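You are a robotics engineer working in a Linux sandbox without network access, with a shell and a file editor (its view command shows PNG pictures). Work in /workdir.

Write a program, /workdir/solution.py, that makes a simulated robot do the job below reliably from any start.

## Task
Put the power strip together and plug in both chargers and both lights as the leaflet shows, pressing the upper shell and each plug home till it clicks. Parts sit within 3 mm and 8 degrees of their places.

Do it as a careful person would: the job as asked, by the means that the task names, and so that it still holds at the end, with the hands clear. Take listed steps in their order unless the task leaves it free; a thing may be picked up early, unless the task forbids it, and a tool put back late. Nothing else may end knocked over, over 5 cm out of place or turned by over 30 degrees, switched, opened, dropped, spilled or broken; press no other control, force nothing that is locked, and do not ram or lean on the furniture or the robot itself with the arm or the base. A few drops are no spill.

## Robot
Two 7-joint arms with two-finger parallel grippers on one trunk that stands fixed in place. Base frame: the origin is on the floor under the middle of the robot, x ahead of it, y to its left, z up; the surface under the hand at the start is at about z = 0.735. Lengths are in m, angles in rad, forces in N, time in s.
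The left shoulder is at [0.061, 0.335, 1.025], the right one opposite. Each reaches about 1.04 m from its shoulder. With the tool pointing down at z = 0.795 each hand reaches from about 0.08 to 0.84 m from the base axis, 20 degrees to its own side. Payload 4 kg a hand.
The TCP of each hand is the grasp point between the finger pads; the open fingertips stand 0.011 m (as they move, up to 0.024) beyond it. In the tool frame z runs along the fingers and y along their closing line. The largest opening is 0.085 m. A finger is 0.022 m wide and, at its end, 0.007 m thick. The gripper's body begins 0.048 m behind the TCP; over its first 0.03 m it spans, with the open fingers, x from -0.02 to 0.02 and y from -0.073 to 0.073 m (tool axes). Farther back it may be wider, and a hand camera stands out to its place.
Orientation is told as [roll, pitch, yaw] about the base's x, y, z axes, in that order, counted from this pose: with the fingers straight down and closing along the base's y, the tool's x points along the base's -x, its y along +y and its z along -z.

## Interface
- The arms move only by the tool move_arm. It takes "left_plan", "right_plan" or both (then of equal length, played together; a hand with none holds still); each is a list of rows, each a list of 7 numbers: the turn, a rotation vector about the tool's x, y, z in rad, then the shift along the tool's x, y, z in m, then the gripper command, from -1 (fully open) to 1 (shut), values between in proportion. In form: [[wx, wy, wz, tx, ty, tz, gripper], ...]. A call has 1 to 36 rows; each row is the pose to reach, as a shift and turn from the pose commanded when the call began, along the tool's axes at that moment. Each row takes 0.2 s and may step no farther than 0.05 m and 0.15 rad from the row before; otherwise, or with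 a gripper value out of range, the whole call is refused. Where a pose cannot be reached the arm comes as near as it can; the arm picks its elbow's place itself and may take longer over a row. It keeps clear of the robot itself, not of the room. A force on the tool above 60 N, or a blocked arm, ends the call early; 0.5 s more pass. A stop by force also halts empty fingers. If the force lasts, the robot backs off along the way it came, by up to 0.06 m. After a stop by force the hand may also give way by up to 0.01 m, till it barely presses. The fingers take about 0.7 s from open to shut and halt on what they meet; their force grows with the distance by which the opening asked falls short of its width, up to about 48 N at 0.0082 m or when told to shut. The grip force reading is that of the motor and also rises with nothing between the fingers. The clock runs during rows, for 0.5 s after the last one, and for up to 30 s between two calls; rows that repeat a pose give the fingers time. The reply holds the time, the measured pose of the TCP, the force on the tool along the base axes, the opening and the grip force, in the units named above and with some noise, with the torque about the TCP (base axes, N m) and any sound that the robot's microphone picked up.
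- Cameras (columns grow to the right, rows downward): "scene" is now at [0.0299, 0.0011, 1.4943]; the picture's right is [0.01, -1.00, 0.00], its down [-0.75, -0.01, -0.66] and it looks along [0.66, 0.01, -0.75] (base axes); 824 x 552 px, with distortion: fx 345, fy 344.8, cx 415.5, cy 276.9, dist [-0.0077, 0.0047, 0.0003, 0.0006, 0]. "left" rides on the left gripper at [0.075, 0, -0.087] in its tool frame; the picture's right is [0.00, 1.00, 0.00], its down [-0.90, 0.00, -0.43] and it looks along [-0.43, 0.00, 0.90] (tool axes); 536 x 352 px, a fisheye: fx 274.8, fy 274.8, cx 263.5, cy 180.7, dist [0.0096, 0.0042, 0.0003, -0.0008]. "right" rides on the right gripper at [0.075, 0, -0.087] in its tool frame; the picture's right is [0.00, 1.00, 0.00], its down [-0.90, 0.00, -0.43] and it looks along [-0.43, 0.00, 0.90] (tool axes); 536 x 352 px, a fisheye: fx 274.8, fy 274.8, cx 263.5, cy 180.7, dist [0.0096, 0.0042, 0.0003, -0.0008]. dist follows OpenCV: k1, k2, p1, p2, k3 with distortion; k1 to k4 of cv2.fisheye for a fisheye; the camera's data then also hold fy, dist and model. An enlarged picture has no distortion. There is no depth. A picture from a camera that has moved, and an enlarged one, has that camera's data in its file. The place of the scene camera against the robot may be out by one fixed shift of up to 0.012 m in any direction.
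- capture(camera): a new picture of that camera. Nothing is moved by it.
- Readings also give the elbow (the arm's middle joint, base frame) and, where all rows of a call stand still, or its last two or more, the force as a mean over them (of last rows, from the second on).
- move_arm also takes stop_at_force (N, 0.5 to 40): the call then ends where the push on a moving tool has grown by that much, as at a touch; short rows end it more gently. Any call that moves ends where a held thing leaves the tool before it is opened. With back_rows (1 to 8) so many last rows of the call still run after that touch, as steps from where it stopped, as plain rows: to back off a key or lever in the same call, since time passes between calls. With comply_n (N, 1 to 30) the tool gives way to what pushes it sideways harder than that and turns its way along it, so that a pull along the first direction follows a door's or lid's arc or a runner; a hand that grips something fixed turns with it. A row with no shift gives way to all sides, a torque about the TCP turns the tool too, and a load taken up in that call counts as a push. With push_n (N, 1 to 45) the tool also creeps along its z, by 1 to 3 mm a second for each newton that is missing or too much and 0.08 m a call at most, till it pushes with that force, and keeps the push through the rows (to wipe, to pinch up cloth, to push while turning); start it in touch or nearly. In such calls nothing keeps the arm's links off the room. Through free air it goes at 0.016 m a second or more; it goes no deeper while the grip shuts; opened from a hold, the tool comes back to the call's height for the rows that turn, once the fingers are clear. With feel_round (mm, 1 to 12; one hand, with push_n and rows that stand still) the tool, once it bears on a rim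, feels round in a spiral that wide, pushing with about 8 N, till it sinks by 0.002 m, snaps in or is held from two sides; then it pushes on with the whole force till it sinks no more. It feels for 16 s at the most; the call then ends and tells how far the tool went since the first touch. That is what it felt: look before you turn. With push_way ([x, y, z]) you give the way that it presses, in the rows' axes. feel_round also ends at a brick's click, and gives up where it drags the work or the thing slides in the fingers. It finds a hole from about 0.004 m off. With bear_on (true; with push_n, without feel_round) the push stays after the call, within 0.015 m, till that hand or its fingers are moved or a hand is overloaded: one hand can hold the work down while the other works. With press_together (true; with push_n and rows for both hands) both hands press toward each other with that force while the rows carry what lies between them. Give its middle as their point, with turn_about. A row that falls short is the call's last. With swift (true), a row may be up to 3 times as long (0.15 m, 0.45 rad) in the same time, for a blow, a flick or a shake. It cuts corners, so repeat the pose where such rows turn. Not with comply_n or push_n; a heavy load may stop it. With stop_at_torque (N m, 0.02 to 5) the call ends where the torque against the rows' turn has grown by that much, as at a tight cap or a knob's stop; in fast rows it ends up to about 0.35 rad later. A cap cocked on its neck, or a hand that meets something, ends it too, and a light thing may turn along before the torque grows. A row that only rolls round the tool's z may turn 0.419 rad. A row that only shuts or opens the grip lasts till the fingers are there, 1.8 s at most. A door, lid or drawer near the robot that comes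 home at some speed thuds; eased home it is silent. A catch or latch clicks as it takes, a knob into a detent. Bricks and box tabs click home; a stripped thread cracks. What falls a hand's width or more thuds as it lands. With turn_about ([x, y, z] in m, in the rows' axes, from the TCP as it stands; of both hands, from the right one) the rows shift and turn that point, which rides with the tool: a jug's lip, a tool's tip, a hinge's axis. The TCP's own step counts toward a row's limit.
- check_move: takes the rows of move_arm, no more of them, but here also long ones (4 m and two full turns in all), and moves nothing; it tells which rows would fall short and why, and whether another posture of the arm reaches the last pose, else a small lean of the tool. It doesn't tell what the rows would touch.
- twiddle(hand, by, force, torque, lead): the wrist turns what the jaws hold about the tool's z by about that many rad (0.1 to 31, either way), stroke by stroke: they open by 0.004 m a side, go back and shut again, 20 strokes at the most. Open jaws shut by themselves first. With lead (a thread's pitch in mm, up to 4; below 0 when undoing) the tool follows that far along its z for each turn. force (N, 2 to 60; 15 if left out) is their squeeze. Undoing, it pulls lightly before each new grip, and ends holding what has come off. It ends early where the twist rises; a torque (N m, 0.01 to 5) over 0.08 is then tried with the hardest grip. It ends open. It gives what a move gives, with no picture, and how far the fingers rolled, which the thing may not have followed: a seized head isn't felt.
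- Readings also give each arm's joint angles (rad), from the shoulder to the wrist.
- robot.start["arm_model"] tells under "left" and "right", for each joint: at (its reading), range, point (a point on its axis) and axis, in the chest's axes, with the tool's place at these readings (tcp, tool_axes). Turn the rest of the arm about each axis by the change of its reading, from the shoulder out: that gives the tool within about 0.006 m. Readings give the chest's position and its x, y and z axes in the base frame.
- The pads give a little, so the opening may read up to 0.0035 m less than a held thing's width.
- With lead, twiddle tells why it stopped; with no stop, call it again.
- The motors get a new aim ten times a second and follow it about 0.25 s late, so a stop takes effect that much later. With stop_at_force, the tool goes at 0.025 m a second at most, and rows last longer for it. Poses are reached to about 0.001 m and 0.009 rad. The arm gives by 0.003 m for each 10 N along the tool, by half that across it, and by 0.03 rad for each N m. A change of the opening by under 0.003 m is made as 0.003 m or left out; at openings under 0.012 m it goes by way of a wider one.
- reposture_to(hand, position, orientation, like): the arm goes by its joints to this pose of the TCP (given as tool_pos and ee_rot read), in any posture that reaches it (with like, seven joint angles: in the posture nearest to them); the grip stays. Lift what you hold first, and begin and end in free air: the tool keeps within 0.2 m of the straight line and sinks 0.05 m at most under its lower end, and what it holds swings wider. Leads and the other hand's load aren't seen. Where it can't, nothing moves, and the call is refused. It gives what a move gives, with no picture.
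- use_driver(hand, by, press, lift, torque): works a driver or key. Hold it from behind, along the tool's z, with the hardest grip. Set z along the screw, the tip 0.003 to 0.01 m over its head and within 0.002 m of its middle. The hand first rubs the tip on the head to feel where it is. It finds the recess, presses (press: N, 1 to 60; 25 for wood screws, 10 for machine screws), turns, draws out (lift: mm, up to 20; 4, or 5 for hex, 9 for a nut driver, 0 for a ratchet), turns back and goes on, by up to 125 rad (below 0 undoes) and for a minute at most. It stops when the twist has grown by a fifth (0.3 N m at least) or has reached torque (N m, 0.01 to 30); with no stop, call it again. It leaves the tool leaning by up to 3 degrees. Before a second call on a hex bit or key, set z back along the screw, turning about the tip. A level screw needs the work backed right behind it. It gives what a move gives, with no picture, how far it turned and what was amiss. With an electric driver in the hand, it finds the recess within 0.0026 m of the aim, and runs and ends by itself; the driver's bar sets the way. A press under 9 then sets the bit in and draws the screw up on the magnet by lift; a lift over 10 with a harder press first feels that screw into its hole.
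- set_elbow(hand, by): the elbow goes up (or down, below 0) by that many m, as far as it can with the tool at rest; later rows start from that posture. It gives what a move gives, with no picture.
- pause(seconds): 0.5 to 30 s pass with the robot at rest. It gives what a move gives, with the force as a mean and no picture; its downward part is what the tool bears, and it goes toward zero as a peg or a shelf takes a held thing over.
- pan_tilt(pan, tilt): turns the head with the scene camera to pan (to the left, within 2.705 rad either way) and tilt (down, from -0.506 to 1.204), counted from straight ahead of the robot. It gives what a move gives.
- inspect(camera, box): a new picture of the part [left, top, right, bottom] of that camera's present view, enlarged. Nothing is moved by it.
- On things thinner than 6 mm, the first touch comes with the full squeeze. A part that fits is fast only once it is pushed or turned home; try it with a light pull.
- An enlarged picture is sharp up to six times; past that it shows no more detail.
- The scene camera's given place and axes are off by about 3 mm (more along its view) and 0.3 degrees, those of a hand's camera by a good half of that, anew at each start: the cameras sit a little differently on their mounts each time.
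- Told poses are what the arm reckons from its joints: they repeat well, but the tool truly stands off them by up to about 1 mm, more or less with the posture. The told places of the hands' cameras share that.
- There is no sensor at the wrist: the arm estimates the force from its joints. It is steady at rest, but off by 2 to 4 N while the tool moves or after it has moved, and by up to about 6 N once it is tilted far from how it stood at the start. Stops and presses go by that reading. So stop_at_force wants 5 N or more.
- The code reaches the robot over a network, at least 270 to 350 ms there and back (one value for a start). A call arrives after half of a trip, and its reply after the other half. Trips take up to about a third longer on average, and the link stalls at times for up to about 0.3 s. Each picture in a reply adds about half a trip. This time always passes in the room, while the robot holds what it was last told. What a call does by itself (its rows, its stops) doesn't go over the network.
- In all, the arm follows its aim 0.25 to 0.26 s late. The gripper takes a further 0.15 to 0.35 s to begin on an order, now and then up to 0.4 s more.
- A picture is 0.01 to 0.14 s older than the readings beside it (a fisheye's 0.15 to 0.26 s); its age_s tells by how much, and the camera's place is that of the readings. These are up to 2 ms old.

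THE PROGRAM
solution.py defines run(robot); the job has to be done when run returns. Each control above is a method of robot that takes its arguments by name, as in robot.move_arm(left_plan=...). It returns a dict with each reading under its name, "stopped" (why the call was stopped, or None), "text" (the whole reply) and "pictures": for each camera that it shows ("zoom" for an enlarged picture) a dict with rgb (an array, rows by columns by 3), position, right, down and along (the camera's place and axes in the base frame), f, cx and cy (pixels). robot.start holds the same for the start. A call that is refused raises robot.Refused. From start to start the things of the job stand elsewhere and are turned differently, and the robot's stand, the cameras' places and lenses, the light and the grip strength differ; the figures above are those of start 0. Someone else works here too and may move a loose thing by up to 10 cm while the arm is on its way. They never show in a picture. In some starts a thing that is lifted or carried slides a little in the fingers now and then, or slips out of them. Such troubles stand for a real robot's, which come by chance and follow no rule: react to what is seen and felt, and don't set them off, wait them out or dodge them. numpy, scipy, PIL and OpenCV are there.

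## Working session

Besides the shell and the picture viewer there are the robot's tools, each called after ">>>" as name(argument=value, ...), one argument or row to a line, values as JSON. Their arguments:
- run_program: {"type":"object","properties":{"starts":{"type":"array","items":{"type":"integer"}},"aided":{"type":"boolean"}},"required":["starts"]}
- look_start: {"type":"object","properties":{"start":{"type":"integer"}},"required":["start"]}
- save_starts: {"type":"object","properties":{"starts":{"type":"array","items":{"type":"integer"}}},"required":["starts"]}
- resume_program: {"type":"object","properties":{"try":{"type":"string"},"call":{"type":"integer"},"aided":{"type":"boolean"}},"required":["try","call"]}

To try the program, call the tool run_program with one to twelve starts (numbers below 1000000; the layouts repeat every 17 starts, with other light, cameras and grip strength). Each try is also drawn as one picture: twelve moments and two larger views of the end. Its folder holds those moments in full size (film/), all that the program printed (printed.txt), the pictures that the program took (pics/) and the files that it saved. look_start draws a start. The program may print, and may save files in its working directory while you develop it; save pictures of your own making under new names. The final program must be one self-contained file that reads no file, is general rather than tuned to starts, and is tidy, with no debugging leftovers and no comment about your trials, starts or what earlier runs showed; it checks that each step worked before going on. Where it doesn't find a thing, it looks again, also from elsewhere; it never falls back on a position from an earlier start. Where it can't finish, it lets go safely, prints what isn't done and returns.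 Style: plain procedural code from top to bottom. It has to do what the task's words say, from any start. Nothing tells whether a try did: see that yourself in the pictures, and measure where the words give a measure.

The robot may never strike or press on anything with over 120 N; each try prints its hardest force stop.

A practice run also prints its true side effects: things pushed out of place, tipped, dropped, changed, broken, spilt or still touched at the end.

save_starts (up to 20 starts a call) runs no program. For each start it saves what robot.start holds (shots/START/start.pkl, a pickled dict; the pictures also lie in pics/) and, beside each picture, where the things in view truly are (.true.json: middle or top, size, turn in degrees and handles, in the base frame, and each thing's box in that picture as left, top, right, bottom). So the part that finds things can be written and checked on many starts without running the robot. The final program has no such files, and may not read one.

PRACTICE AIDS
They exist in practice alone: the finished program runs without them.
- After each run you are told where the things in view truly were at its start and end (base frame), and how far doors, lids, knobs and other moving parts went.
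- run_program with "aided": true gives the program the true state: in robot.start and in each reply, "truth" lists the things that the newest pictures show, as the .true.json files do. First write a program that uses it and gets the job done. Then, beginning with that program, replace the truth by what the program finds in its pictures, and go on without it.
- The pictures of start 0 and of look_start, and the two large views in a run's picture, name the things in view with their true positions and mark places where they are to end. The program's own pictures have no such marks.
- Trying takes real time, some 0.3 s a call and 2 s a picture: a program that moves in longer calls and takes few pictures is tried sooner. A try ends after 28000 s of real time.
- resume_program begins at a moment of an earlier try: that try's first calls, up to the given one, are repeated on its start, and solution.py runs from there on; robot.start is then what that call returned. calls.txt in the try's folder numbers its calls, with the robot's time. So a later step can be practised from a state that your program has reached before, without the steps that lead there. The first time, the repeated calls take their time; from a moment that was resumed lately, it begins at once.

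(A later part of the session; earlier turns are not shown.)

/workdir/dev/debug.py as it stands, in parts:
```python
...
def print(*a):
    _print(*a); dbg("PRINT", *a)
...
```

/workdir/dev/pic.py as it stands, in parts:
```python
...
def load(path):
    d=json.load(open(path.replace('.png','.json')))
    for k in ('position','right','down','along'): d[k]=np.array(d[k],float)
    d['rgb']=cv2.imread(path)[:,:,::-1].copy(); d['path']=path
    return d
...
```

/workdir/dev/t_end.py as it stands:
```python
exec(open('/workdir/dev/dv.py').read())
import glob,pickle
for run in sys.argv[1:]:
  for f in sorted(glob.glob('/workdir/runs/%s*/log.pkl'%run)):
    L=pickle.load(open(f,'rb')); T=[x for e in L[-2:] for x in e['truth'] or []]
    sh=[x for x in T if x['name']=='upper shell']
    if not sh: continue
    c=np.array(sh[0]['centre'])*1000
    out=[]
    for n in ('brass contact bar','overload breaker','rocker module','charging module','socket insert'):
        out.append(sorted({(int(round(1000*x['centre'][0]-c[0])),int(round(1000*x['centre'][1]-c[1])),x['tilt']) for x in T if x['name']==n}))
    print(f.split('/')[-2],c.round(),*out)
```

```bash
cd /workdir && cat src/g_travel.py && cat dev/inject.py && cat dev/debug.py && cat dev/lg.sh
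```

```text
# ---------------------------------------------------------------------------
# Getting about.
# ---------------------------------------------------------------------------

LOOSE_HEIGHT = 45.0
TOUCH = 8.0
PARKING_YAW = 1.2
PARKING_JOINTS = [-0.45, 0.1, 0.0, 1.8, 0.0, 1.2, 2.2]


def parking_pose(hand):
    return tool_pose((380, 480 * SIDE[hand], 1000), PARKING_YAW * SIDE[hand])


def unwind(world, hand):
    """Parks an arm, from free air, in the posture that all other moves start from."""
    arm, pose = world[hand], parking_pose(hand)
    try:
        note_readings(world, world["robot"].reposture_to(
            hand=hand, position=list(pose[:3, 3] / 1000), orientation=[0, 0, PARKING_YAW * SIDE[hand]],
            like=PARKING_JOINTS))
        arm["aim"] = arm["pose"]
    except world["robot"].Refused:
        move(world, hand, pose)


def route(world, hand, start, goal, opening, load=None, grasp=None):
    """The two corners of a way up, across and down that keeps the hand and its load clear."""
    points = hand_points(round(opening), 0.0)
    if load:
        points = np.vstack([points, apply(inv(grasp), surface_points(body_of(load)["solids"], [8] * 9))])
    heights = np.maximum(widened(height_map(world, load), 12, 10), world["strip"][2, 3] + LOOSE_HEIGHT)
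    level = max(pose[2, 3] - headroom(heights, apply(pose, points))
                for pose in [start] + poses_between(world, hand, start, goal, 20))
    return [raised(pose, max(0.0, level - pose[2, 3])) for pose in (start, goal)]


def go(world, hand, goal, **options):
    """A move through free air; nothing should stop it."""
    stopped = move(world, hand, goal, **options)
    if stopped:
        raise Trouble(f"the {hand} hand was stopped: {stopped}")


def go_over(world, hand, pose):
    """Brings the tool straight over a pose, at the height where it is."""
    go(world, hand, raised(pose, world[hand]["aim"][2, 3] - pose[2, 3]), step=15.0, settle=1)


def height_over(world, hand, pose):
    return world[hand]["pose"][2, 3] - pose[2, 3]


def lower(world, hand, goal, step=5.0):
    """Goes slowly to a pose, or till the hand touches something. Returns how far it stayed above it."""
    move(world, hand, goal, step=step, touching=True, stop_at_force=TOUCH)
    return height_over(world, hand, goal)


def travel(world, hand, goal, opening=None):
    """Takes the tool over everything to a pose, or to the lowest safe place above it."""
    arm = world[hand]
    if off_by(goal, parking_pose(hand))[0] > 1:
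        park(world, OTHER[hand])
    widest = arm["width"] if arm["load"] else max(arm["width"], opening or 0)
    up, over = route(world, hand, arm["aim"], goal, widest, arm["load"], arm.get("grasp"))
    if up[2, 3] > arm["aim"][2, 3] + 2:
        go(world, hand, up, step=15.0 if arm["load"] else 30.0)
    if arm["elbow"][2] < arm["shoulder"][2]:
        note_readings(world, world["robot"].set_elbow(hand=hand, by=0.3))
    go(world, hand, over, step=32.0 if arm["load"] else 46.0, opening=opening, settle=2)
    if off_by(arm["pose"], over)[0] > 8:
        raise Trouble(f"the {hand} hand fell short")


def park(world, hand):
    if off_by(world[hand]["pose"], parking_pose(hand))[0] > 20:
        travel(world, hand, parking_pose(hand))


def in_reach(world, hand, poses):
    """Whether the robot says that the tool can go through the poses."""
    path = [world[hand]["aim"]]
    for pose in poses:
        path += poses_between(world, hand, path[-1], pose, 200)
    rows = np.array(rows_for(path[0], path[1:], world[hand]["opening"]))
    for before, row in zip(rows, rows[1:]):
        if np.linalg.norm(row[:3] - before[:3]) > np.pi:
            row[:3] -= 2 * np.pi * unit(row[:3])
    try:
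        return "fall short" not in world["robot"].check_move(**{hand + "_plan": rows.tolist()})["text"]
    except world["robot"].Refused:
        return False

# ---- practice only: drops parts on the way ----
_DROP_KINDS = set(KINDS) - {"contact bar"}
_DROP_SHARE = 0.55
_DROPS = 1
_dice = []
_go = go
def go(world, hand, goal, **options):
    arm = world[hand]; t = arm["load"]
    if not _dice: _dice.append(np.random.default_rng(int(world["robot"].start["pictures"]["scene"]["rgb"].sum())))
    if t and options.get("step") == 32.0 and t["kind"] in _DROP_KINDS and t.get("injected", 0) < _DROPS and not (t["kind"] == "contact bar" and arm["width"] > 6):
        t["injected"] = t.get("injected", 0) + 1
        if _dice[0].random() < _DROP_SHARE:
            poses = poses_between(world, hand, arm["aim"], goal, 32.0) + [goal] * 3
            k = min(33, int(_dice[0].integers(0, len(poses) - 3)))
            rows = rows_for(arm["aim"], poses[:k], arm["opening"]) + rows_for(arm["aim"], poses[k:k + 3], arm["width"] + 10)
            note_readings(world, world["robot"].move_arm(**{hand + "_plan": rows}))
            arm.update(aim=arm["pose"], opening=arm["width"])
            dbg("INJECT", t["kind"], "%d/%d" % (k, len(poses) - 3), arm["pose"][:3, 3].round())
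            raise Trouble(f"the {lose_load(arm)['kind']} was dropped for practice")
    return _go(world, hand, goal, **options)
MOST_TRIES = 8

# ---- development only ----
import pickle as _pickle, time as _time, traceback as _tb
np.set_printoptions(precision=2, suppress=True, linewidth=200)
_LOG = []
_W = []
_print = print
def dbg(*a):
    with open("log.txt", "a") as f: _print(*a, file=f)
_follow, _enlarge = follow, enlarge
def follow(world, hand, poses, opening=None, touching=False, **options):
    rb = world["robot"]
    r = _follow(world, hand, poses, opening, touching, **options)
    a = world[hand]; L = rb.last
    extra = " | ".join(l for l in L["text"].splitlines() if not re.match("clock|left|right|chest|head|truth|stopped", l))[:200]
    dbg("  #%d t%.0f %s" % (rb.n, L["clock"], hand[0]), a["pose"][:3, 3].round(1), "e", (a["pose"][:3, 3] - poses[-1][:3, 3]).round(1), (1000 * turn_of(a["pose"] @ inv(poses[-1]))).round().astype(int), "F", a["force"].round().astype(int), "w%.1f %.0fN" % (a["width"], L[hand + "_gripper_force"]), "ELBOW %.0f" % a["elbow"][2] if a["elbow"][2] < 1100 else "", *[("feel" if k == "feel_round" else v) for k, v in options.items() if k != "push_way"], "STOP " + r[11:90].replace("the force on the tool changed by as much as was asked", "touch") if r else "", extra)
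    return r
def _state(world):
    return _pickle.loads(_pickle.dumps(dict({k: v for k, v in world.items() if k != "robot"}, things=[dict(t, views=[]) for t in world["things"]])))
def _flush(): _pickle.dump(_LOG, open("log.pkl", "wb"))
def enlarge(world, camera, points, margin=0.0):
    v = _enlarge(world, camera, points, margin)
    L = world["robot"].last_any
    _LOG.append(dict(n=world["robot"].n, camera=camera, told=v["told"], tool=world[camera]["pose"].copy(), width=world[camera].get("width"), err=world[camera]["mount_error"], truth=L.get("truth"), cast=world[camera]["cast"], state=_state(world), fits=[], tag=_tb.extract_stack()[-2].name))
    _flush()
    dbg("  #%d pic %d %s f %.0f" % (world["robot"].n, len(_LOG) - 1, camera, v["f"]), _LOG[-1]["tag"])
    return v
class _Spy:
    def __init__(self, robot):
        self.r = robot; self.start = robot.start; self.Refused = robot.Refused; self.n = 0; self.last = self.last_any = robot.start
    def __getattr__(self, name):
        def call(**k):
            try: r = getattr(self.r, name)(**k)
            except self.Refused as e:
                dbg("  REFUSED", name, e); raise
            finally: self.n += 1
            self.last_any = r
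            if "clock" in r: self.last = r
            if name == "check_move" and "fall short" in r["text"]: dbg("  check:", r["text"][:160])
            if name == "set_elbow": dbg("  SET_ELBOW", r[k["hand"] + "_elbow"], r["stopped"])
            if name == "reposture_to": dbg("  repost", k["hand"], r[k["hand"] + "_joint angles"], r["stopped"])
            return r
        return call
_new_world = new_world
def new_world(robot):
    w = _new_world(_Spy(robot)); _W.append(w); return w
def _name(body):
    return next((k for k, v in KINDS.items() if v["body"] is body), None) or next((k for k, v in globals().items() if v is body), "?")
_fit_pose = fit_pose
def fit_pose(body, pose, views, spread, others=(), reaches=(4, 1.5, 0.8), axes=np.eye(4), **k):
    r = _fit_pose(body, pose, views, spread, others, reaches, axes, **k)
    st = [f.name for f in _tb.extract_stack()]
    if "search_view" not in st and "find_jig" not in st and "survey" not in st and _LOG:
        d = axes[:3, :3].T @ (apply(r[0], body["middle"]) - apply(pose, body["middle"]))
        dbg("     fit", st[-2], _name(body), "d", d.round(1), "deg", np.degrees(axes[:3, :3].T @ turn_of(r[0] @ inv(pose))).round(1), "sc %.2f sup %.0f" % r[1:])
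        _LOG[-1]["fits"].append((st[-2], _name(body), pose, r[0])); _flush()
    return r
def _wrap(name, before=None, after=None):
    f = globals()[name]
    def g(*a, **k):
        t = _time.process_time()
        if before: before(*a, **k)
        r = f(*a, **k)
        if after: after(r, _time.process_time() - t, *a, **k)
        return r
    globals()[name] = g
_NAMES = {'contact bar': 'brass contact bar', 'green charger': 'green travel charger', 'pink charger': 'pink travel charger', 'night light': 'orange night light', 'stick lamp': 'purple stick lamp'}
def _vs_truth(thing):
    tr = _LOG[-1]["truth"] if _LOG else None
    if thing["pose"] is None: return "NONE"
    c = centre_of(thing); s = "%s tilt %.0f" % (c.round(1), np.degrees(np.arccos(np.clip(thing["pose"][2, 2], -1, 1))))
    cand = [x for x in tr or [] if x["name"] == _NAMES.get(thing["kind"], thing["kind"])]
    if not cand: return s
    b = min(cand, key=lambda x: np.linalg.norm(1000 * np.array(x["centre"]) - c))
    return s + " /%s err %s" % (b["tilt"], (c - 1000 * np.array(b["centre"])).round(1))
def _show(w, p, pose):
    def one(T):
        n = pose_numbers(w, p['hand'], T); return f"yaw {np.degrees(n[3]):.0f} lean {np.degrees(np.linalg.norm(n[4:])):.0f}{'H' if T[2,0]>0.05 else 'L' if T[2,0]<-0.05 else ''} r{wrist_turn(w,p['hand'],T)[1]:.0f}"
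    return f"{p['hand'][0]} {'' if p['seated'] else 'STAGE '}worth {p['worth']:.1f} w{p['width']:.0f}/{p['opening']:.0f} tip {apply(p['grasp'],(0,0,fingertip(p['width']))).round()} pick {one(pose@p['grasp'])} place {one(p['target']@p['grasp'])}"
_wrap("advance", before=lambda w, t: (dbg("== %s (call %d)" % (t["kind"], w["robot"].n)), _pickle.dump(_state(w), open("state%d.pkl" % w["robot"].n, "wb"))))
_wrap("choose_plan", after=lambda r, dt, w, t, *a: dbg("  PLAN", t["kind"], r and _show(w, r, t["pose"]), "%.1fs" % dt))
_wrap("seated", after=lambda r, dt, *a: dbg("  SEATED", r))
_wrap("refit", after=lambda r, dt, w, t, *a: dbg("  LOOK", t["kind"], r, _vs_truth(t), "flat" if t.get("flat") else "", "%.1fs" % dt))
_wrap("look_at_load", after=lambda r, dt, w, h, *a: dbg("  LOAD", _vs_truth(w[h]["load"]) if w[h]["load"] else None, r))
_old = {}
_wrap("survey", before=lambda w, v: _old.update({id(t): t["pose"] for t in w["things"]}), after=lambda r, dt, w, v: [dbg("  SURVEY", t["kind"], _vs_truth(t), "flat" if t.get("flat") else "") for t in w["things"] if t["pose"] is None or t["pose"] is not _old[id(t)]] + [dbg("  SURVEYED %.1fs" % dt)])
_wrap("search_view", after=lambda r, dt, w, t, *a: t["done"] and dbg("  DOUBT", t["kind"], "%.2f %.0f" % r[1:]))
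_wrap("correct_camera", after=lambda r, dt, *a: dbg("  CAMERA", r[0][:3, 3], np.degrees(turn_of(r[0])), "strip", r[1][:3, 3], np.degrees(turn_of(r[1]))[2].round(2), "sc %.2f" % r[2]))
def print(*a):
    _print(*a); dbg("PRINT", *a)
_wrap("pushing_plan", after=lambda r, dt, w, t: dbg("  PUSH", t["kind"], centre_of(t).round(), r[0], "tip", apply(r[1], (0, 0, 24.6)).round(1), "shift", r[2].round(), "%.1fs" % dt))
_wrap("agreed", after=lambda r, dt, t, p, *a: t["views"] and dbg("  AGREED", len(r[1]), "moved %.1f mm %.2f rad" % off_by(p, r[0])))
_wrap("pass_on", before=lambda w, p: dbg("  PASS", _show(w, p["onward"], p["target"])))
def _bars():
    return sorted({(round(1000 * x["centre"][0]), round(1000 * x["centre"][1]), x["tilt"]) for x in _LOG[-1]["truth"] or [] if x["name"] == "brass contact bar"}, reverse=True)
_wrap("crooked_bars", after=lambda r, dt, w, h: dbg("  CROOKED", [(b["goal"][1], round(s, 1)) for b, s in r[1]], "tops", [(apply(inv(f[2]) @ f[3], (48, 0, 13.5)) - (48, 0, 13.5)).round(1) for f in _LOG[-1]["fits"]], "truth", _bars()))
#!/bin/bash
# lg.sh <run folder prefix> [from pattern]: compact log
f=$(ls -d /workdir/runs/$1* | head -1)/log.txt
if [ -n "$2" ]; then sed -n "/$2/,\$p" $f; else cat $f; fi | grep -v "fit note_pose" | sed -e 's/  */ /g' -e 's/\[ /[/g' -e 's/\. / /g' -e 's/\.\]/]/g' -e 's/ \]/]/g'
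```

```bash
cd /workdir && python3 dev/t_end.py 033; dev/lg.sh 033_start71 | head -150
```

```text
033_start70 [610.  40. 763.] [(-10, -12, 0), (10, -11, 0)] [(0, 105, 0)] [(-1, 77, 0)] [(0, -108, 0)] [(0, -59, 0), (0, -12, 0), (0, 37, 0)]
033_start71 [611.  90. 765.] [(-9, -11, 0), (10, -12, 0)] [(0, 100, 51)] [(0, 76, 7)] [(0, -108, 0)] [(0, -60, 0), (0, -12, 0), (0, 36, 0)]
033_start72 [610. 140. 763.] [(-10, -12, 0), (10, -13, 0)] [(1, 104, 0)] [(0, 77, 0)] [(-1, -108, 0)] [(0, -60, 0), (0, -12, 0), (0, 36, 0)]
033_start73 [670. 365. 759.] [(-69, -337, 0), (-51, -338, 0)] [(-60, -222, 0)] [(-60, -250, 57)] [(0, -80, 0)] [(-91, -624, 0), (80, -165, 0), (90, -85, 0)]
033_start74 [610.  -9. 763.] [(-9, -13, 0), (9, -12, 0)] [(0, 104, 0)] [(0, 77, 0)] [(0, -109, 0)] [(0, -61, 0), (0, -12, 0), (0, 36, 0)]
033_start75 [610.  39. 763.] [(-9, -10, 0), (9, -10, 0)] [(0, 105, 0)] [(-1, 77, 0)] [(0, -108, 0)] [(0, -12, 0), (0, 36, 1), (1, -60, 0)]
 repost left [-0.522, 0.162, -0.094, 1.836, 0.017, 1.141, 2.365] None
 repost right [-0.538, 0.164, -0.112, 1.838, 0.019, 1.138, 2.361] None
 #3 pic 0 scene f 568 get_bearings
 fit find_board JIG d [11.7 -2 0] deg [-0 -0 0.2] sc 0.05 sup -161
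 fit find_board JIG d [-1.4 0.3 0] deg [-0 -0 -0] sc 0.46 sup 461
 #4 pic 1 scene f 1355 scene_views
 #5 pic 2 scene f 1200 scene_views
 #6 t12 l [619 183.6 835.9] e [0.1 -0.5 -0.1] [-4 -1 1] F [0 1 -1] w85.1 0N 
 #7 pic 3 left f 910 calibrate
 #8 t16 l [619.4 213.9 835.7] e [0.4 -0.2 -0.3] [-4 -2 -2] F [0 0 -1] w85.1 0N 
 #9 pic 4 left f 966 calibrate
 #10 t20 l [619.6 163.8 836.3] e [0.8 -0.3 0.3] [0 4 2] F [-1 1 0] w85.1 0N 
 #11 pic 5 left f 1031 calibrate
 CAMERA [-0.15 1.66 3.55] [0.07 -0.08 -0.01] strip [610.26 90.17 744] -89.93 sc 0.57
 #12 t31 l [379.6 479.6 1000.5] e [-0.4 -0.4 0.5] [-2 1 2] F [0 0 -1] w85.1 0N 
 #13 t34 r [609.1 -9.1 835.7] e [-1.3 0.7 -0.3] [-2 0 -5] F [-1 -2 -1] w85.1 0N 
 #14 pic 6 right f 898 calibrate
 #15 t38 r [610 -39.9 836] e [-0.4 -0.1 0] [2 4 3] F [-1 1 -2] w85.1 0N 
 #16 pic 7 right f 956 calibrate
 #17 t43 r [609.9 10.7 835.7] e [-0.5 0.5 -0.3] [2 5 2] F [0 -1 0] w85.1 0N 
 #18 pic 8 right f 1020 calibrate
 CAMERA [-0.21 -0.38 1.85] [0.08 0.05 -0.28] strip [609.26 89.94 744] -89.72 sc 0.49
 CAMERA [-0.37 -1.33 -0.07] [-0.04 -0 0.02] strip [609.26 89.94 744] -89.72 sc 0.54
 fit get_bearings LEAFLET d [1.2 0.6 1.2] deg [0.1 0 0.2] sc 0.64 sup 545
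 SURVEY contact bar [774.6 105.9 750.7] tilt 0 /0 err [-0.4 0.9 -0.3] flat
 SURVEY contact bar [714.7 105.5 750.7] tilt 0 /0 err [-0.3 0.5 -0.3] flat
 SURVEY overload breaker [579.2 345.1 761] tilt 0 /0 err [-0.8 0.1 1] flat
 SURVEY rocker module [589.3 280.1 761.4] tilt 0 /0 err [-0.7 0.1 0.4] flat
 SURVEY charging module [668.6 335.1 759.4] tilt 0 /0 err [-1.4 0.1 0.4] flat
 SURVEY socket insert [829.5 -227.5 749.5] tilt 15 /15 err [6.5 -0.5 -4.5] 
 SURVEY socket insert [748.8 250.4 759.5] tilt 0 /0 err [-1.2 0.4 0.5] flat
 SURVEY socket insert [758.6 330.4 759.4] tilt 0 /0 err [-1.4 0.4 0.4] flat
 SURVEY upper shell [668.6 415.1 758.7] tilt 0 /0 err [-1.4 0.1 -0.3] flat
 SURVEY green charger [752.5 -169.6 771.5] tilt 0 /0 err [2.5 0.4 -1.5] flat
 SURVEY pink charger [598.7 -230.3 756] tilt 90 /90 err [1.7 -0.3 -0] flat
 SURVEY night light [687.8 -253.5 759] tilt 90 /90 err [1.8 0.5 -0] flat
 SURVEY stick lamp [754.2 -45.2 773.3] tilt 0 /0 err [4.2 -0.2 -3.7] flat
 SURVEYED 14.2s
== contact bar (call 18)
 #19 t68 r [380.1 -480.7 999.7] e [0.1 -0.7 -0.3] [3 3 1] F [-1 0 0] w85.1 0N 
 PLAN contact bar l worth -3.7 w3/17 tip [12 0 12] pick yaw 90 lean 35H r719 place yaw 90 lean 35H r566 1.2s
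 #21 t73 l [775.3 108.1 822] e [0.7 0.1 0.4] [2 2 -4] F [-1 1 -1] w17.3 0N 
 #22 pic 9 left f 525 look_closely
 fit judge contact bar d [0.6 0 -0.2] deg [-0.2 0.2 -0] sc 0.67 sup 142
 fit judge contact bar d [0 -0 -0.2] deg [-0.2 -0 0] sc 0.68 sup 147
 LOOK contact bar True [775.2 105.9 750.7] tilt 0 /0 err [0.2 0.9 -0.3] flat 0.1s
 #23 t75 l [775.3 108.6 807.8] e [0.1 0.5 -0.3] [2 2 -3] F [-1 0 0] w17.3 0N 
 #24 t77 l [775 108.3 776.1] e [-0.2 0.2 -0.5] [2 2 -4] F [0 0 0] w17.3 0N 8.0 
 #25 t79 l [775.4 108.1 776.6] e [0.2 0 -0] [2 2 6] F [-1 1 1] w2.9 34N 
 #26 t80 l [775.3 108.4 821.9] e [0.1 0.3 0.2] [2 2 6] F [0 1 -1] w2.9 35N 
 #27 t83 l [618.4 80.6 821.4] e [-0.4 -0.1 -0.3] [0 0 -5] F [-1 0 0] w2.9 34N 
 #28 pic 10 left f 470 look_at_load
 fit look_at_load contact bar d [-0.1 -0.4 -0] deg [0.1 -0 0.2] sc 0.46 sup 68
 fit look_at_load contact bar d [-0.1 -0.4 -0] deg [0.1 -0 0.2] sc 0.46 sup 68
 LOAD [618.8 78.3 795.5] tilt 0 /0 err [0.8 1.3 0.5] None
 #29 pic 11 left f 325 arm_error
 fit arm_error JIG d [0.8 0.2 0] deg [0 -0.1 -0.2] sc 0.55 sup 283
 #30 t86 l [619.3 80.9 821.1] e [-0.2 -0.3 -0.6] [0 3 1] F [-1 0 0] w2.9 35N 
 #31 t88 l [619.5 81.3 793.8] e [0 0.1 -0.8] [0 3 1] F [-1 1 0] w2.9 35N 8.0 
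 #32 t90 l [619.9 81.2 784.6] e [0.4 -0 -0.5] [0 3 1] F [-1 0 0] w2.9 35N 8.0 
 #33 t91 l [619.8 81.2 784.6] e [0.3 -0 -0.5] [0 3 1] F [-1 0 0] w14.1 0N 
 #34 t93 l [619.6 81.5 829.7] e [0.1 0.3 -0.4] [0 3 1] F [-1 1 0] w14.1 0N 
 #35 pic 12 left f 551 seated
 fit judge contact bar d [-0.2 -0.6 -0.6] deg [-0.3 -0 0.3] sc 0.73 sup 163
 fit judge contact bar d [-0 -0.1 -0] deg [0.2 0 -0] sc 0.73 sup 163
 SEATED True
== contact bar (call 35)
 PLAN contact bar l worth -0.2 w3/17 tip [0 0 5] pick yaw 90 lean 0 r699 place yaw 90 lean 0 r603 0.6s
 #37 t97 l [715 105.6 818.4] e [0.3 0.1 -0.7] [2 2 2] F [0 0 0] w16.8 0N 
 #38 pic 13 left f 490 look_closely
 fit judge contact bar d [0.6 -0 -0.5] deg [-0.2 0.1 -0.2] sc 0.67 sup 132
 fit judge contact bar d [-0 0 -0.3] deg [0.3 -0 -0] sc 0.67 sup 132
 LOOK contact bar True [715.3 105.5 750.6] tilt 0 /0 err [0.3 0.5 -0.4] flat 0.1s
 #39 t99 l [715.2 105 806.1] e [-0.1 -0.5 0.6] [0 0 5] F [0 0 -1] w16.8 0N 
 #40 t101 l [714.7 105.5 773.6] e [-0.6 0 -0.4] [0 0 -4] F [-1 -1 -1] w16.8 0N 8.0 
 #41 t103 l [714.8 105.5 774.4] e [-0.5 0 0.4] [0 0 -2] F [-1 -1 -1] w2.9 35N 
 #42 t104 l [714.6 105.7 819.5] e [-0.7 0.2 -0] [0 0 -4] F [0 1 -2] w2.9 34N 
 #43 t107 l [599.8 78.9 819.4] e [-0 0.5 -0.1] [0 -3 -5] F [1 1 -1] w2.9 34N 
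 #44 pic 14 left f 406 look_at_load
 fit look_at_load contact bar d [0.1 0.5 -0.3] deg [-0.1 0.1 -0] sc 0.52 sup 85
 fit look_at_load contact bar d [0.1 0.5 -0.3] deg [-0.1 0.1 -0] sc 0.54 sup 90
 LOAD [599.4 79 795.4] tilt 0 /1 err [0.4 1 -0.6] None
 #45 pic 15 left f 256 arm_error
 fit arm_error JIG d [0.5 0 0.1] deg [-0.1 -0.1 -0.2] sc 0.56 sup 245
 #46 t109 l [600.6 78.1 819.1] e [-0.5 -0.4 -0.4] [0 -3 -2] F [0 1 -1] w2.9 35N 
 #47 t111 l [601.1 78.9 792.2] e [-0 0.4 -0.5] [0 -3 -2] F [0 0 -2] w2.9 34N 8.0 
 #48 t113 l [601.1 78.7 782.5] e [-0 0.2 -0.7] [0 -3 -2] F [-1 -1 -1] w2.9 34N 8.0 
 #49 t114 l [601.2 78.7 783] e [0.1 0.2 -0.2] [0 -3 -2] F [-1 -1 -1] w14.1 0N 
 #50 t116 l [601.1 79 828.4] e [-0 0.5 0.2] [0 -5 -2] F [-1 1 -2] w14.1 0N 
 #51 pic 16 left f 551 seated
 fit judge contact bar d [0.7 0.1 -0] deg [-0.3 0.2 -0.1] sc 0.70 sup 141
 fit judge contact bar d [0 -0 0.1] deg [-0.1 -0 -0] sc 0.69 sup 138
 SEATED True
== overload breaker (call 51)
 PLAN overload breaker l worth 1.0 w14/28 tip [0 0 11] pick yaw 186 lean 0 r526 place yaw 180 lean 0 r573 2.2s
 #53 t124 l [578.6 345 824.3] e [-0.6 -0.1 -0.9] [-4 3 2] F [0 1 -1] w28.0 0N 
 #54 pic 17 left f 1010 look_closely
 fit judge overload breaker d [0.5 0 0.2] deg [-0.2 0.4 -0.1] sc 0.43 sup 52
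 fit judge overload breaker d [0.2 0 0.3] deg [0.2 -0.4 -0] sc 0.51 sup 43
 LOOK overload breaker True [579.6 345.2 761.1] tilt 0 /0 err [-0.4 0.2 1.1] flat 0.2s
 #55 t126 l [579.5 345.2 811.3] e [-0.1 0 -0.5] [-2 -2 4] F [0 1 -2] w28.0 0N 
 #56 t128 l [578.8 345.5 779.9] e [-0.8 0.3 -0.4] [-4 -2 4] F [0 0 -2] w28.0 0N 8.0 
 #57 t129 l [578.8 345.3 780.3] e [-0.8 0.1 0] [-4 -2 2] F [0 0 -2] w14.1 28N 
 #58 t131 l [579 345.1 824.2] e [-0.6 -0.1 0.2] [-2 -2 2] F [-1 0 -1] w14.1 28N 
 #59 t133 l [607.9 193.3 824] e [-0.1 -0.6 0] [-1 -2 2] F [0 0 -1] w14.1 28N 
 #60 pic 18 left f 842 look_at_load
 fit look_at_load overload breaker d [0.3 -0 -0.3] deg [-0 0.3 0.2] sc 0.32 sup 31
 fit look_at_load overload breaker d [0.4 -0 -0.3] deg [-0 0.3 0.2] sc 0.32 sup 31
 LOAD [608.4 193.3 804.6] tilt 0 /0 err [-0.6 0.3 0.6] None
 #61 pic 19 left f 178 arm_error
 fit arm_error JIG d [0.4 0.3 0.1] deg [-0 -0.2 -0.2] sc 0.53 sup 289
 #62 t136 l [608.8 194.7 823.6] e [-0.7 0.3 -0.4] [0 -2 1] F [0 0 -2] w14.1 28N 
 #63 t138 l [609.3 194.7 797.7] e [-0.2 0.3 -0.5] [0 -1 0] F [0 1 -1] w14.1 28N 8.0 
 #64 t141 l [609.4 194.3 784.3] e [-0.1 -0.1 3.1] [0 -1 0] F [-2 2 4] w14.1 28N 8.0 
 #65 t143 l [609.3 194.2 784.3] e [-0.2 -0.2 3.1] [0 -1 0] F [-1 1 -1] w20.8 0N 
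 #66 t145 l [609.2 194.4 829.1] e [-0.3 -0 -0.2] [0 -1 0] F [-1 1 -1] w20.8 0N 
 #67 pic 20 left f 1201 seated
 fit judge overload breaker d [0.3 -0.6 0.7] deg [-0.3 -0.2 0.1] sc 0.43 sup 50
 fit judge overload breaker d [0.3 -0 0.5] deg [-0.1 -0.5 0] sc 0.62 sup 50
 SEATED True
== rocker module (call 67)
 PLAN rocker module l worth 1.3 w40/54 tip [0 0 11] pick yaw 85 lean 0 r539 place yaw 90 lean 0 r581 2.1s
 #69 t152 l [589.3 280 823.4] e [0 -0.1 0.2] [2 -2 -1] F [1 0 -1] w54.1 0N 
 #70 pic 21 left f 983 look_closely
 fit judge rocker module d [0.9 0.6 -0.2] deg [0.4 -0.3 -0.3] sc 0.59 sup 104
 fit judge rocker module d [-0 0.1 -0.1] deg [-0.1 0.1 0] sc 0.64 sup 82
 LOOK rocker module True [590.1 280.7 761.2] tilt 0 /0 err [0.1 0.7 0.2] flat 0.2s
 #71 t154 l [589.8 280.9 809.6] e [-0.3 0.2 0] [2 0 5] F [-1 0 -2] w54.1 0N 
 #72 t156 l [589.9 281 777.2] e [-0.2 0.3 -0.9] [2 0 5] F [0 1 -1] w54.1 0N 8.0 
 #73 t158 l [590 280.8 778.1] e [-0.1 0.1 0] [2 0 -4] F [0 2 -1] w40.0 39N 
 #74 t160 l [589.5 280.7 824.2] e [-0.6 0 0.4] [0 0 -4] F [-1 0 -1] w40.0 39N 
INJECT rocker module 2/4 [609 167 823]
PRINT Trouble: the rocker module was dropped for practice
 #76 t165 l [380.9 482 998.8] e [0.9 2 -1.2] [-6 -1 -6] F [0 1 -2] w49.6 0N 
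== rocker module (call 76)
 #77 pic 22 scene f 1349 scene_views
 #78 pic 23 scene f 1195 scene_views
 SURVEY rocker module [614.6 260.3 755] tilt 90 /90 err [-1.4 0.3 -0] flat
 SURVEYED 2.0s
 #79 t171 l [612.7 254.2 837.5] e [0.2 0.1 -0.7] [-3 1 -3] F [0 1 -2] w85.1 0N 
 #80 pic 24 left f 713 look_closely
 fit judge rocker module d [0.9 -1.9 4] deg [-3 1 0.4] sc 0.30 sup 32
 fit judge rocker module d [-0.6 -1.2 2.2] deg [-1.5 -0.5 0.2] sc 0.27 sup 28
 LOOK rocker module True [615.5 260.9 754.9] tilt 90 /90 err [-0.5 0.9 -0.1] flat 2.4s
 #81 t178 l [622 258.8 837.9] e [0.4 0.4 -0.2] [-3 -3 -1] F [0 0 -1] w85.1 0N 
 #82 pic 25 left f 1059 look_closely
 fit judge rocker module d [-0.5 -0.3 0.4] deg [-0.3 -0.8 -0.1] sc 0.35 sup 32
 fit judge rocker module d [0 -0 0] deg [-0 -0 -0] sc 0.29 sup 27
 fit judge rocker module d [3.3 0.1 -1] deg [1.7 -4.8 -0.9] sc 0.27 sup 43
 fit judge rocker module d [0 -0 0.1] deg [0.3 -0 -0.1] sc 0.25 sup 43
```

```bash
cd /workdir && dev/lg.sh 033_start71 "INJECT rocker" | grep -v "fit judge" | sed -n 12,150p | cut -c1-170
```

```text
 #81 t178 l [622 258.8 837.9] e [0.4 0.4 -0.2] [-3 -3 -1] F [0 0 -1] w85.1 0N 
 #82 pic 25 left f 1059 look_closely
 AGREED 1 moved 0.0 mm 0.00 rad
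 LOOK rocker module True [613.4 260.9 754.9] tilt 90 /90 err [-2.6 0.9 -0.1] flat 2.7s
 #83 t184 l [609.6 30.6 827.9] e [0 0.7 0.7] [-5 2 0] F [0 0 -2] w85.1 0N 
 #84 pic 26 left f 265 arm_error
 fit arm_error JIG d [0.6 0.2 -0.3] deg [-0.2 -0 -0.1] sc 0.57 sup 357
 #85 pic 27 left f 1076 crooked_bars
 fit crooked_bars contact bar d [0.2 0.1 -0] deg [-0.6 -0 0.1] sc 0.43 sup 39
 fit crooked_bars contact bar d [-0.1 0.2 -0] deg [-2 -0 -0] sc 0.64 sup 31
 CROOKED [] tops [array([0.2, 0.2, -0]), array([-0.1, 0.4, -0])] truth [(619, 78, 0), (601, 78, 0)]
 #86 t190 l [380 480.2 1000.1] e [0 0.2 0.1] [1 2 -4] F [0 0 -2] w85.1 0N 
 PLAN rocker module r worth -3.2 w40/54 tip [4 0 18] pick yaw -5 lean 45L r697 place yaw -90 lean 45H r611 0.5s
 #88 t196 r [596 262.5 821.2] e [-0.2 -0.1 0.7] [2 -2 -2] F [-1 -1 0] w54.4 0N 
 #89 pic 28 right f 827 look_closely
 AGREED 2 moved 0.1 mm 0.00 rad
 LOOK rocker module True [617 260.5 755] tilt 90 /90 err [1 0.5 0] flat 3.0s
 #90 t200 r [599.2 262.6 807] e [-0.7 0.6 -0.1] [1 -1 0] F [1 -2 0] w54.4 0N 
 #91 t203 r [599.6 262.2 775.2] e [-0.3 0.2 -0.4] [1 -1 0] F [0 -1 -1] w54.4 0N 8.0 
 #92 t205 r [599.7 262 775.5] e [-0.2 -0 -0.1] [1 -1 0] F [0 -2 -1] w40.0 39N 
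 #93 t207 r [599.7 262.1 840.9] e [-0.2 0.1 0.3] [1 -1 0] F [0 -2 -1] w40.0 39N 
 #94 t214 r [608.9 146 841] e [-0.1 -0.5 0.4] [0 4 0] F [0 0 0] w40.0 40N 
 #95 pic 29 right f 829 look_at_load
 fit look_at_load rocker module d [0.7 0.5 0] deg [0.1 0.1 -0] sc 0.36 sup 47
 fit look_at_load rocker module d [0.7 0.5 0] deg [0.1 0.1 -0] sc 0.36 sup 47
 LOAD [609.2 165.8 823.6] tilt 0 /1 err [0.2 0.8 0.6] None
 #96 pic 30 right f 434 arm_error
 fit arm_error JIG d [1.2 0.5 0] deg [0.1 -0.1 0] sc 0.28 sup 31
 #97 t217 r [609.7 147.5 840.6] e [0.1 -0.2 -0.1] [0 4 -1] F [-1 0 1] w40.0 39N 
 #98 t219 r [609.7 148.1 796.8] e [0.1 0.4 -0.1] [0 4 -3] F [-2 0 2] w40.0 39N 8.0 
 #99 t222 r [610 147.8 782.6] e [0.4 0.1 2.7] [4 -2 -3] F [0 0 5] w40.0 39N 8.0 
 #100 t224 r [609.8 147.7 782.4] e [0.2 0 2.5] [4 -2 -3] F [-1 0 1] w46.7 0N 
 #101 t226 r [609.4 148 827.7] e [-0.2 0.3 0.3] [4 -2 -3] F [0 0 2] w46.7 0N 
 #102 pic 31 right f 1219 seated
 SEATED False
PRINT Trouble: the rocker module isn't home
 #103 t231 r [380.8 -480.1 1000.7] e [0.8 -0.1 0.7] [-5 -4 -1] F [-1 0 0] w46.7 0N 
== rocker module (call 103)
 #104 t234 l [609 161.7 848.7] e [0.6 0.2 0.2] [0 0 -5] F [1 1 -1] w85.1 0N 
 #105 pic 32 left f 714 look_closely
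 LOOK rocker module True [609.9 167 766.7] tilt 0 /0 err [-0.1 0 1.7] 1.6s
 #106 t241 l [616.8 167.9 851] e [0.5 0.2 1.1] [-3 -6 2] F [0 0 -1] w85.1 0N 
 #107 pic 33 left f 1116 look_closely
 AGREED 2 moved 1.1 mm 0.01 rad
 LOOK rocker module True [610 167.3 766.2] tilt 0 /0 err [-0 0.3 1.2] 2.0s
== charging module (call 107)
 #108 t248 l [609.6 29.8 827.3] e [0 -0.1 0.1] [3 -2 0] F [-1 0 -1] w85.1 0N 
 #109 pic 34 left f 264 arm_error
 fit arm_error JIG d [0.8 0.2 -0.2] deg [-0.2 -0 -0.1] sc 0.59 sup 366
 #110 pic 35 left f 1076 crooked_bars
 fit crooked_bars contact bar d [0.2 0.1 -0] deg [-0.7 -0 0.1] sc 0.44 sup 40
 fit crooked_bars contact bar d [-0.1 0.2 -0] deg [-2.1 -0 -0] sc 0.63 sup 30
 CROOKED [] tops [array([0.2, 0.3, -0]), array([-0.1, 0.4, -0])] truth [(619, 78, 0), (601, 78, 0)]
 PLAN charging module l worth 1.2 w40/54 tip [0 0 11] pick yaw 94 lean 0 r615 place yaw 90 lean 0 r659 2.2s
 #112 t254 l [668.6 335.8 823.1] e [-0 0.7 -0.1] [0 0 3] F [-1 0 -1] w54.4 0N 
 #113 pic 36 left f 966 look_closely
 LOOK charging module True [670.1 335.9 759.3] tilt 0 /0 err [0.1 0.9 0.3] flat 0.3s
 #114 t256 l [670.3 336.5 810.1] e [0.2 0.6 0.5] [0 0 0] F [0 0 -1] w54.4 0N 
 #115 t259 l [669.7 335.8 777.5] e [-0.4 -0.1 -0.6] [0 0 -1] F [0 0 -1] w54.4 0N 8.0 
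 #116 t260 l [669.9 335.9 778.7] e [-0.2 -0 0.6] [0 0 -1] F [-1 0 1] w40.0 32N 
 #117 t262 l [669.8 336.1 825.3] e [-0.3 0.2 0.2] [0 0 -1] F [-1 0 -2] w40.0 32N 
 #118 t266 l [609.3 -18.2 825.6] e [-0.5 -0.1 0.5] [-1 -3 1] F [-1 0 -2] w40.0 32N 
 #119 pic 37 left f 755 look_at_load
 fit look_at_load charging module d [0.4 -0 -0.8] deg [-0.1 0.3 -0.1] sc 0.38 sup 85
 fit look_at_load charging module d [0.4 -0 -0.8] deg [-0.1 0.3 -0.1] sc 0.38 sup 85
 LOAD [609.4 -17.8 805.4] tilt 0 /0 err [0.4 1.2 -0.6] None
 #120 pic 38 left f 272 arm_error
 fit arm_error JIG d [0.6 -0.2 -0.5] deg [-0.1 -0 -0.1] sc 0.56 sup 324
 #121 t268 l [610.6 -19 825.4] e [0.2 -0.4 0.2] [-4 -4 1] F [-1 0 -1] w40.0 32N 
 #122 t270 l [610.3 -18.3 797.1] e [-0.1 0.3 -0.1] [-1 2 1] F [1 0 -2] w40.0 32N 8.0 
 #123 t273 l [610.9 -18.3 782.8] e [0.5 0.3 2.6] [-1 -1 1] F [-2 2 2] w40.0 32N 8.0 
 #124 t275 l [610.5 -18.4 780.3] e [0.1 0.2 0.1] [-1 -1 1] F [-1 1 -1] w47.2 0N 
 #125 t276 l [610.3 -18.1 825.3] e [-0.1 0.5 0] [-1 -1 1] F [-1 1 -1] w47.2 0N 
 #126 pic 39 left f 1161 seated
 SEATED True
 #127 t281 l [380.4 480.4 1000.8] e [0.4 0.4 0.8] [-2 1 1] F [-1 0 -1] w47.2 0N 
 #128 pic 40 scene f 1349 scene_views
 #129 pic 41 scene f 1195 scene_views
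 SURVEYED 0.4s
== socket insert (call 129)
 PLAN socket insert l worth 1.0 w40/54 tip [0 0 11] pick yaw 93 lean 0 r704 place yaw 90 lean 0 r594 2.5s
 #131 t289 l [759.2 329.7 822.5] e [0.6 -0.7 -0.7] [2 0 0] F [0 0 -2] w54.4 0N 
 #132 pic 42 left f 947 look_closely
 LOOK socket insert True [759.9 330.9 759.1] tilt 0 /0 err [-0.1 0.9 0.1] flat 0.3s
 #133 t292 l [759.9 331.3 809.4] e [-0 0.4 0] [2 0 -3] F [0 1 -1] w54.4 0N 
 #134 t294 l [759.7 330.5 777.2] e [-0.2 -0.4 -0.7] [2 0 -3] F [0 0 0] w54.4 0N 8.0 
 #135 t296 l [759.8 330.6 777.5] e [-0.1 -0.3 -0.4] [2 0 -3] F [0 0 -1] w40.0 39N 
 #136 t298 l [759.7 331.1 823.7] e [-0.2 0.2 -0.4] [2 0 -3] F [-2 1 -2] w40.0 40N 
INJECT socket insert 2/8 [666 203 824]
PRINT Trouble: the socket insert was dropped for practice
 #138 t303 l [380 480.9 999.8] e [0 0.9 -0.2] [-7 1 -1] F [-1 0 -1] w49.9 0N 
== socket insert (call 138)
 #139 pic 43 scene f 1349 scene_views
 #140 pic 44 scene f 1195 scene_views
 SURVEY socket insert [646.1 269.6 758.1] tilt 180 /180 err [-0.9 -0.4 -0.9] flat
 SURVEYED 2.7s
 #141 t310 l [643.9 263.2 840.5] e [-0.1 -0.2 -0.8] [0 0 -5] F [-1 0 -1] w85.1 0N 
 #142 pic 45 left f 670 look_closely
 LOOK socket insert True [647.2 270.1 757.9] tilt 180 /180 err [0.2 0.1 -1.1] flat 3.6s
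 #143 t318 l [612.9 271.3 833.2] e [0 -0.2 -0.8] [0 4 0] F [0 0 -1] w85.1 0N 
 #144 pic 46 left f 956 look_closely
 AGREED 2 moved 0.4 mm 0.00 rad
 LOOK socket insert True [647.2 269.8 758] tilt 180 /180 err [0.2 -0.2 -1] flat 5.3s
 #145 t328 l [609.9 29.4 827.8] e [0.3 -0.5 0.6] [-2 -2 1] F [-1 0 -2] w85.1 0N 
 #146 pic 47 left f 266 arm_error
 fit arm_error JIG d [0.5 -0 -0.3] deg [-0.2 0 -0.1] sc 0.56 sup 345
 #147 pic 48 left f 1084 crooked_bars
 fit crooked_bars contact bar d [0.5 0.2 -0] deg [-1 -0 0.1] sc 0.42 sup 37
 fit crooked_bars contact bar d [0.3 0.3 -0] deg [-2.5 -0 -0] sc 0.66 sup 32
 CROOKED [] tops [array([0.5, 0.3, -0]), array([0.3, 0.6, -0])] truth [(620, 78, 0), (601, 78, 0)]
 PLAN socket insert l STAGE worth -1.8 w40/54 tip [4 0 14] pick yaw 76 lean 40L r601 place yaw 90 lean 50H r552 52.8s
 #149 t362 l [644.8 259.3 821.9] e [0.3 -0.1 -0.3] [-7 2 1] F [0 -1 -3] w54.1 0N 
 #150 pic 49 left f 747 look_closely
 AGREED 3 moved 0.1 mm 0.00 rad
 LOOK socket insert True [647.2 269.7 758.3] tilt 180 /180 err [0.2 -0.3 -0.7] flat 5.2s
 #151 t369 l [644.9 259.5 808.6] e [0.3 0.1 -0.4] [1 5 2] F [-1 0 -2] w54.4 0N 
 #152 t372 l [644.9 259.5 777.2] e [0.3 0.1 -0.3] [1 4 3] F [0 0 -2] w54.1 0N 8.0 
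 #153 t373 l [644.4 259.5 776.9] e [-0.2 0.1 -0.6] [3 -3 3] F [0 0 -2] w40.0 32N 
 #154 t375 l [644.3 259.1 833] e [-0.3 -0.3 -0] [3 -3 3] F [0 0 -3] w40.0 32N 
 #155 t380 l [560.6 318.7 833.1] e [0.6 0.1 0.1] [0 -2 -2] F [-2 1 0] w40.0 33N 
 #156 pic 50 left f 705 look_at_load
 fit look_at_load socket insert d [0.1 0.1 -0.1] deg [0.1 0.4 -0.1] sc 0.36 sup 73
 fit look_at_load socket insert d [0.1 0.1 -0.1] deg [0.1 0.4 -0.1] sc 0.36 sup 73
 LOAD [560.5 300.2 822.4] tilt 90 /90 err [0.5 -0.8 -0.6] None
 #157 t382 l [560.6 318.7 833.1] e [0.6 0.3 0] [-6 -1 -5] F [-2 1 0] w40.0 33N 
 #158 t387 l [560.1 319 774.4] e [-0.1 0.5 9.6] [-5 -2 0] F [-2 1 0] w40.0 32N 8.0 STOP row 23 (left hand): touch; the 
 #159 t389 l [560.2 318.8 774.5] e [0 0.3 0.1] [1 -1 0] F [-1 0 0] w47.2 0N 
 #160 t391 l [559.9 318.6 819.6] e [-0.3 0.1 0.1] [1 -1 0] F [0 1 -1] w47.2 0N 
== socket insert (call 160)
 PLAN socket insert l worth -1.2 w40/54 tip [8 0 18] pick yaw 90 lean 45L r571 place yaw 90 lean 45H r552 1.5s
 #162 t397 l [560.5 282 817.1] e [0.5 0.6 0.1] [-1 -2 4] F [0 0 -3] w54.4 0N 
 #163 pic 51 left f 802 look_closely
 LOOK socket insert True [560.6 301.2 763.9] tilt 90 /90 err [0.6 0.2 -0.1] flat 0.4s
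 #164 t399 l [560.7 282.1 803.2] e [0.2 0 -0.3] [2 -3 -1] F [0 0 -3] w54.4 0N 
 #165 t401 l [560.4 281.9 772.2] e [-0.1 -0.2 0.2] [2 -3 -1] F [1 0 -3] w54.4 0N 8.0 
 #166 t403 l [560.3 282 772.1] e [-0.2 -0.1 0.1] [2 -3 -1] F [0 0 -3] w40.0 32N 
 #167 t405 l [560.3 282 834.8] e [-0.2 -0.1 0.3] [2 -3 -1] F [1 0 -4] w40.0 32N 
 #168 t409 l [608.9 134.5 834.4] e [-0.1 0.3 -0.1] [1 4 1] F [-1 1 0] w40.0 32N 
 #169 pic 52 left f 766 look_at_load
```

```bash
cd /workdir && cat > dev/t_hist.py <<'EOF'
import sys,glob,pickle,numpy as np
d=glob.glob('/workdir/runs/%s*'%sys.argv[1])[0]
L=pickle.load(open(d+'/log.pkl','rb'))
names=sys.argv[2:]
last={}
for i,e in enumerate(L):
    for x in e['truth'] or []:
        if any(n in x['name'] for n in names):
            k=x['name']; v=(tuple(round(1000*c) for c in x['centre']),x.get('tilt'),x.get('turn',x.get('yaw')))
            if k not in last or np.abs(np.array(last[k][0])-v[0]).max()>1 or abs(last[k][1]-v[1])>2:
                print(i,'#',e['n'],e['tag'],k,v); last[k]=v
EOF
python3 dev/t_hist.py 033_start71 breaker rocker; dev/lg.sh 033_start71 "#168 " | grep -v "fit judge" | grep -E "==|PRINT|INJECT|SURVEY|DOUBT|PLAN|STOP|SEATED|pic.*scene" | cut -c1-170 | head -120
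```

```text
0 # 3 get_bearings overload breaker ((580, 345, 760), 0, -84.0)
0 # 3 get_bearings rocker module ((590, 280, 761), 0, -95.0)
18 # 60 look_at_load overload breaker ((609, 193, 804), 0, -90.0)
20 # 67 seated overload breaker ((610, 194, 764), 0, -90.0)
22 # 77 scene_views rocker module ((616, 260, 755), 90, -176.0)
29 # 95 look_at_load rocker module ((609, 165, 823), 1, -90.0)
31 # 102 seated rocker module ((610, 167, 765), 0, -90.0)
81 # 271 scene_views overload breaker ((610, 188, 765), 41, -88.0)
81 # 271 scene_views rocker module ((610, 165, 766), 5, -90.0)
88 # 306 look_closely overload breaker ((610, 189, 766), 49, -85.0)
97 # 353 look_at_load overload breaker ((611, 188, 766), 45, -87.0)
99 # 374 look_closely overload breaker ((611, 188, 766), 48, -87.0)
102 # 393 look_closely overload breaker ((611, 190, 766), 51, -86.0)
 SEATED True
== socket insert (call 176)
 PLAN socket insert l worth 1.2 w40/54 tip [0 0 11] pick yaw 84 lean 0 r700 place yaw 90 lean 0 r613 1.2s
INJECT socket insert 1/7 [670 152 822]
PRINT Trouble: the socket insert was dropped for practice
== socket insert (call 185)
 #186 pic 56 scene f 1349 scene_views
 #187 pic 57 scene f 1195 scene_views
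 SURVEY socket insert [707.2 200.5 759.5] tilt 0 /0 err [-0.8 0.5 0.5] flat
 SURVEYED 3.8s
 PLAN socket insert l worth 1.3 w40/54 tip [0 0 11] pick yaw 86 lean 0 r668 place yaw 90 lean 0 r613 1.6s
 SEATED True
== socket insert (call 210)
 PLAN socket insert r STAGE worth 0.9 w40/54 tip [0 4 12] pick yaw -146 lean 14H r703 place yaw -45 lean 30H r621 12.7s
 #224 t550 r [564.7 -145.1 776.4] e [0.2 -0.6 10.9] [-1 6 0] F [-2 1 1] w40.0 39N 8.0 STOP row 27 (right hand): touch; the 
== socket insert (call 226)
 PLAN socket insert l worth 1.2 w40/54 tip [0 0 11] pick yaw 45 lean 0 r696 place yaw 90 lean 0 r634 2.1s
 SEATED True
 #245 pic 73 scene f 1349 scene_views
 #246 pic 74 scene f 1195 scene_views
 SURVEYED 0.4s
== upper shell (call 246)
 PLAN upper shell l worth 1.3 w54/68 tip [0 0 12] pick yaw 180 lean 0 r620 place yaw 90 lean 0 r607 1.9s
INJECT upper shell 1/17 [643 339 828]
PRINT Trouble: the upper shell was dropped for practice
== upper shell (call 255)
 #256 pic 76 scene f 1349 scene_views
 #257 pic 77 scene f 1195 scene_views
 SURVEY upper shell [653.5 366.6 758.7] tilt 0 /0 err [-1.5 -0.4 -0.3] flat
 SURVEYED 10.1s
 PLAN upper shell l worth 1.3 w54/68 tip [0 0 12] pick yaw 167 lean 0 r602 place yaw 90 lean 0 r607 0.4s
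PRINT Trouble: the upper shell slipped out of the fingers
== upper shell (call 270)
 #271 pic 81 scene f 1349 scene_views
 #272 pic 82 scene f 1195 scene_views
 DOUBT overload breaker 0.70 18
 DOUBT overload breaker 0.00 0
 SURVEY upper shell [550.1 160.9 760.3] tilt 4 /4 err [0.1 -0.1 -0.7] 
 SURVEYED 30.4s
 PLAN upper shell l worth -2.5 w54/68 tip [-60 0 15] pick yaw 93 lean 4 r485 place yaw 90 lean 0 r586 0.5s
 #289 t783 l [610.8 150.2 786.9] e [0.6 -0.6 6.9] [4 -1 -2] F [0 0 0] w54.1 32N 8.0 STOP row 21 (left hand): touch; the 
PRINT Trouble: the upper shell isn't home
== upper shell (call 304)
 #320 t908 l [610.1 90.1 811.8] e [-0.4 -0 -33.6] [-1 0 -2] F [-2 -1 -1] w29.1 0N STOP row 3 (left hand): the held thing left the tool; the commanded pose is now the 
PRINT Trouble: the left hand was stopped: stopped in row 3 (left hand): the held thing left the tool; the commanded pose is now the measured one
== upper shell (call 322)
 #330 t992 l [610.8 90 802.8] e [0.2 -0.1 5.3] [-1 1 -2] F [-1 1 1] w39.2 0N 8.0 STOP row 10 (left hand): touch; the 
 #339 t1010 l [610.5 90.4 825.5] e [-0.1 0.3 -20] [-1 -1 -4] F [0 0 0] w39.2 1N STOP row 3 (left hand): the held thing left the tool; the commanded pose is now the 
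PRINT Trouble: the left hand was stopped: stopped in row 3 (left hand): the held thing left the tool; the commanded pose is now the measured one
== upper shell (call 340)
 PLAN upper shell l worth 1.2 w54/68 tip [0 0 12] pick yaw 90 lean 0 r610 place yaw 90 lean 0 r607 0.9s
 #357 t1137 l [610.9 89.1 782.9] e [0.5 -0.5 5.2] [7 -1 -2] F [0 0 1] w54.1 32N 8.0 STOP row 21 (left hand): touch; the 
PRINT Trouble: the upper shell isn't home
== upper shell (call 372)
 #390 t1265 l [610.6 90 828.9] e [-0 -0.1 -16.5] [-3 -5 2] F [-1 0 -1] w40.0 1N STOP row 3 (left hand): the held thing left the tool; the commanded pose is now the 
PRINT Trouble: the left hand was stopped: stopped in row 3 (left hand): the held thing left the tool; the commanded pose is now the measured one
== upper shell (call 391)
 #399 t1347 l [612.2 90.1 802.6] e [1.2 -0.1 5.2] [2 5 4] F [-1 0 0] w39.2 0N 8.0 STOP row 10 (left hand): touch; the 
 #407 t1363 l [618.6 85.1 797.9] e [14.3 -7.2 32.1] [-10 -57 -1] F [-1 1 6] w39.2 3N STOP row 3 (left hand): the held thing left the tool; the commanded pose is now the 
PRINT Trouble: the upper shell doesn't click
PRINT Not done: upper shell, green charger, pink charger, night light, stick lamp.
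```

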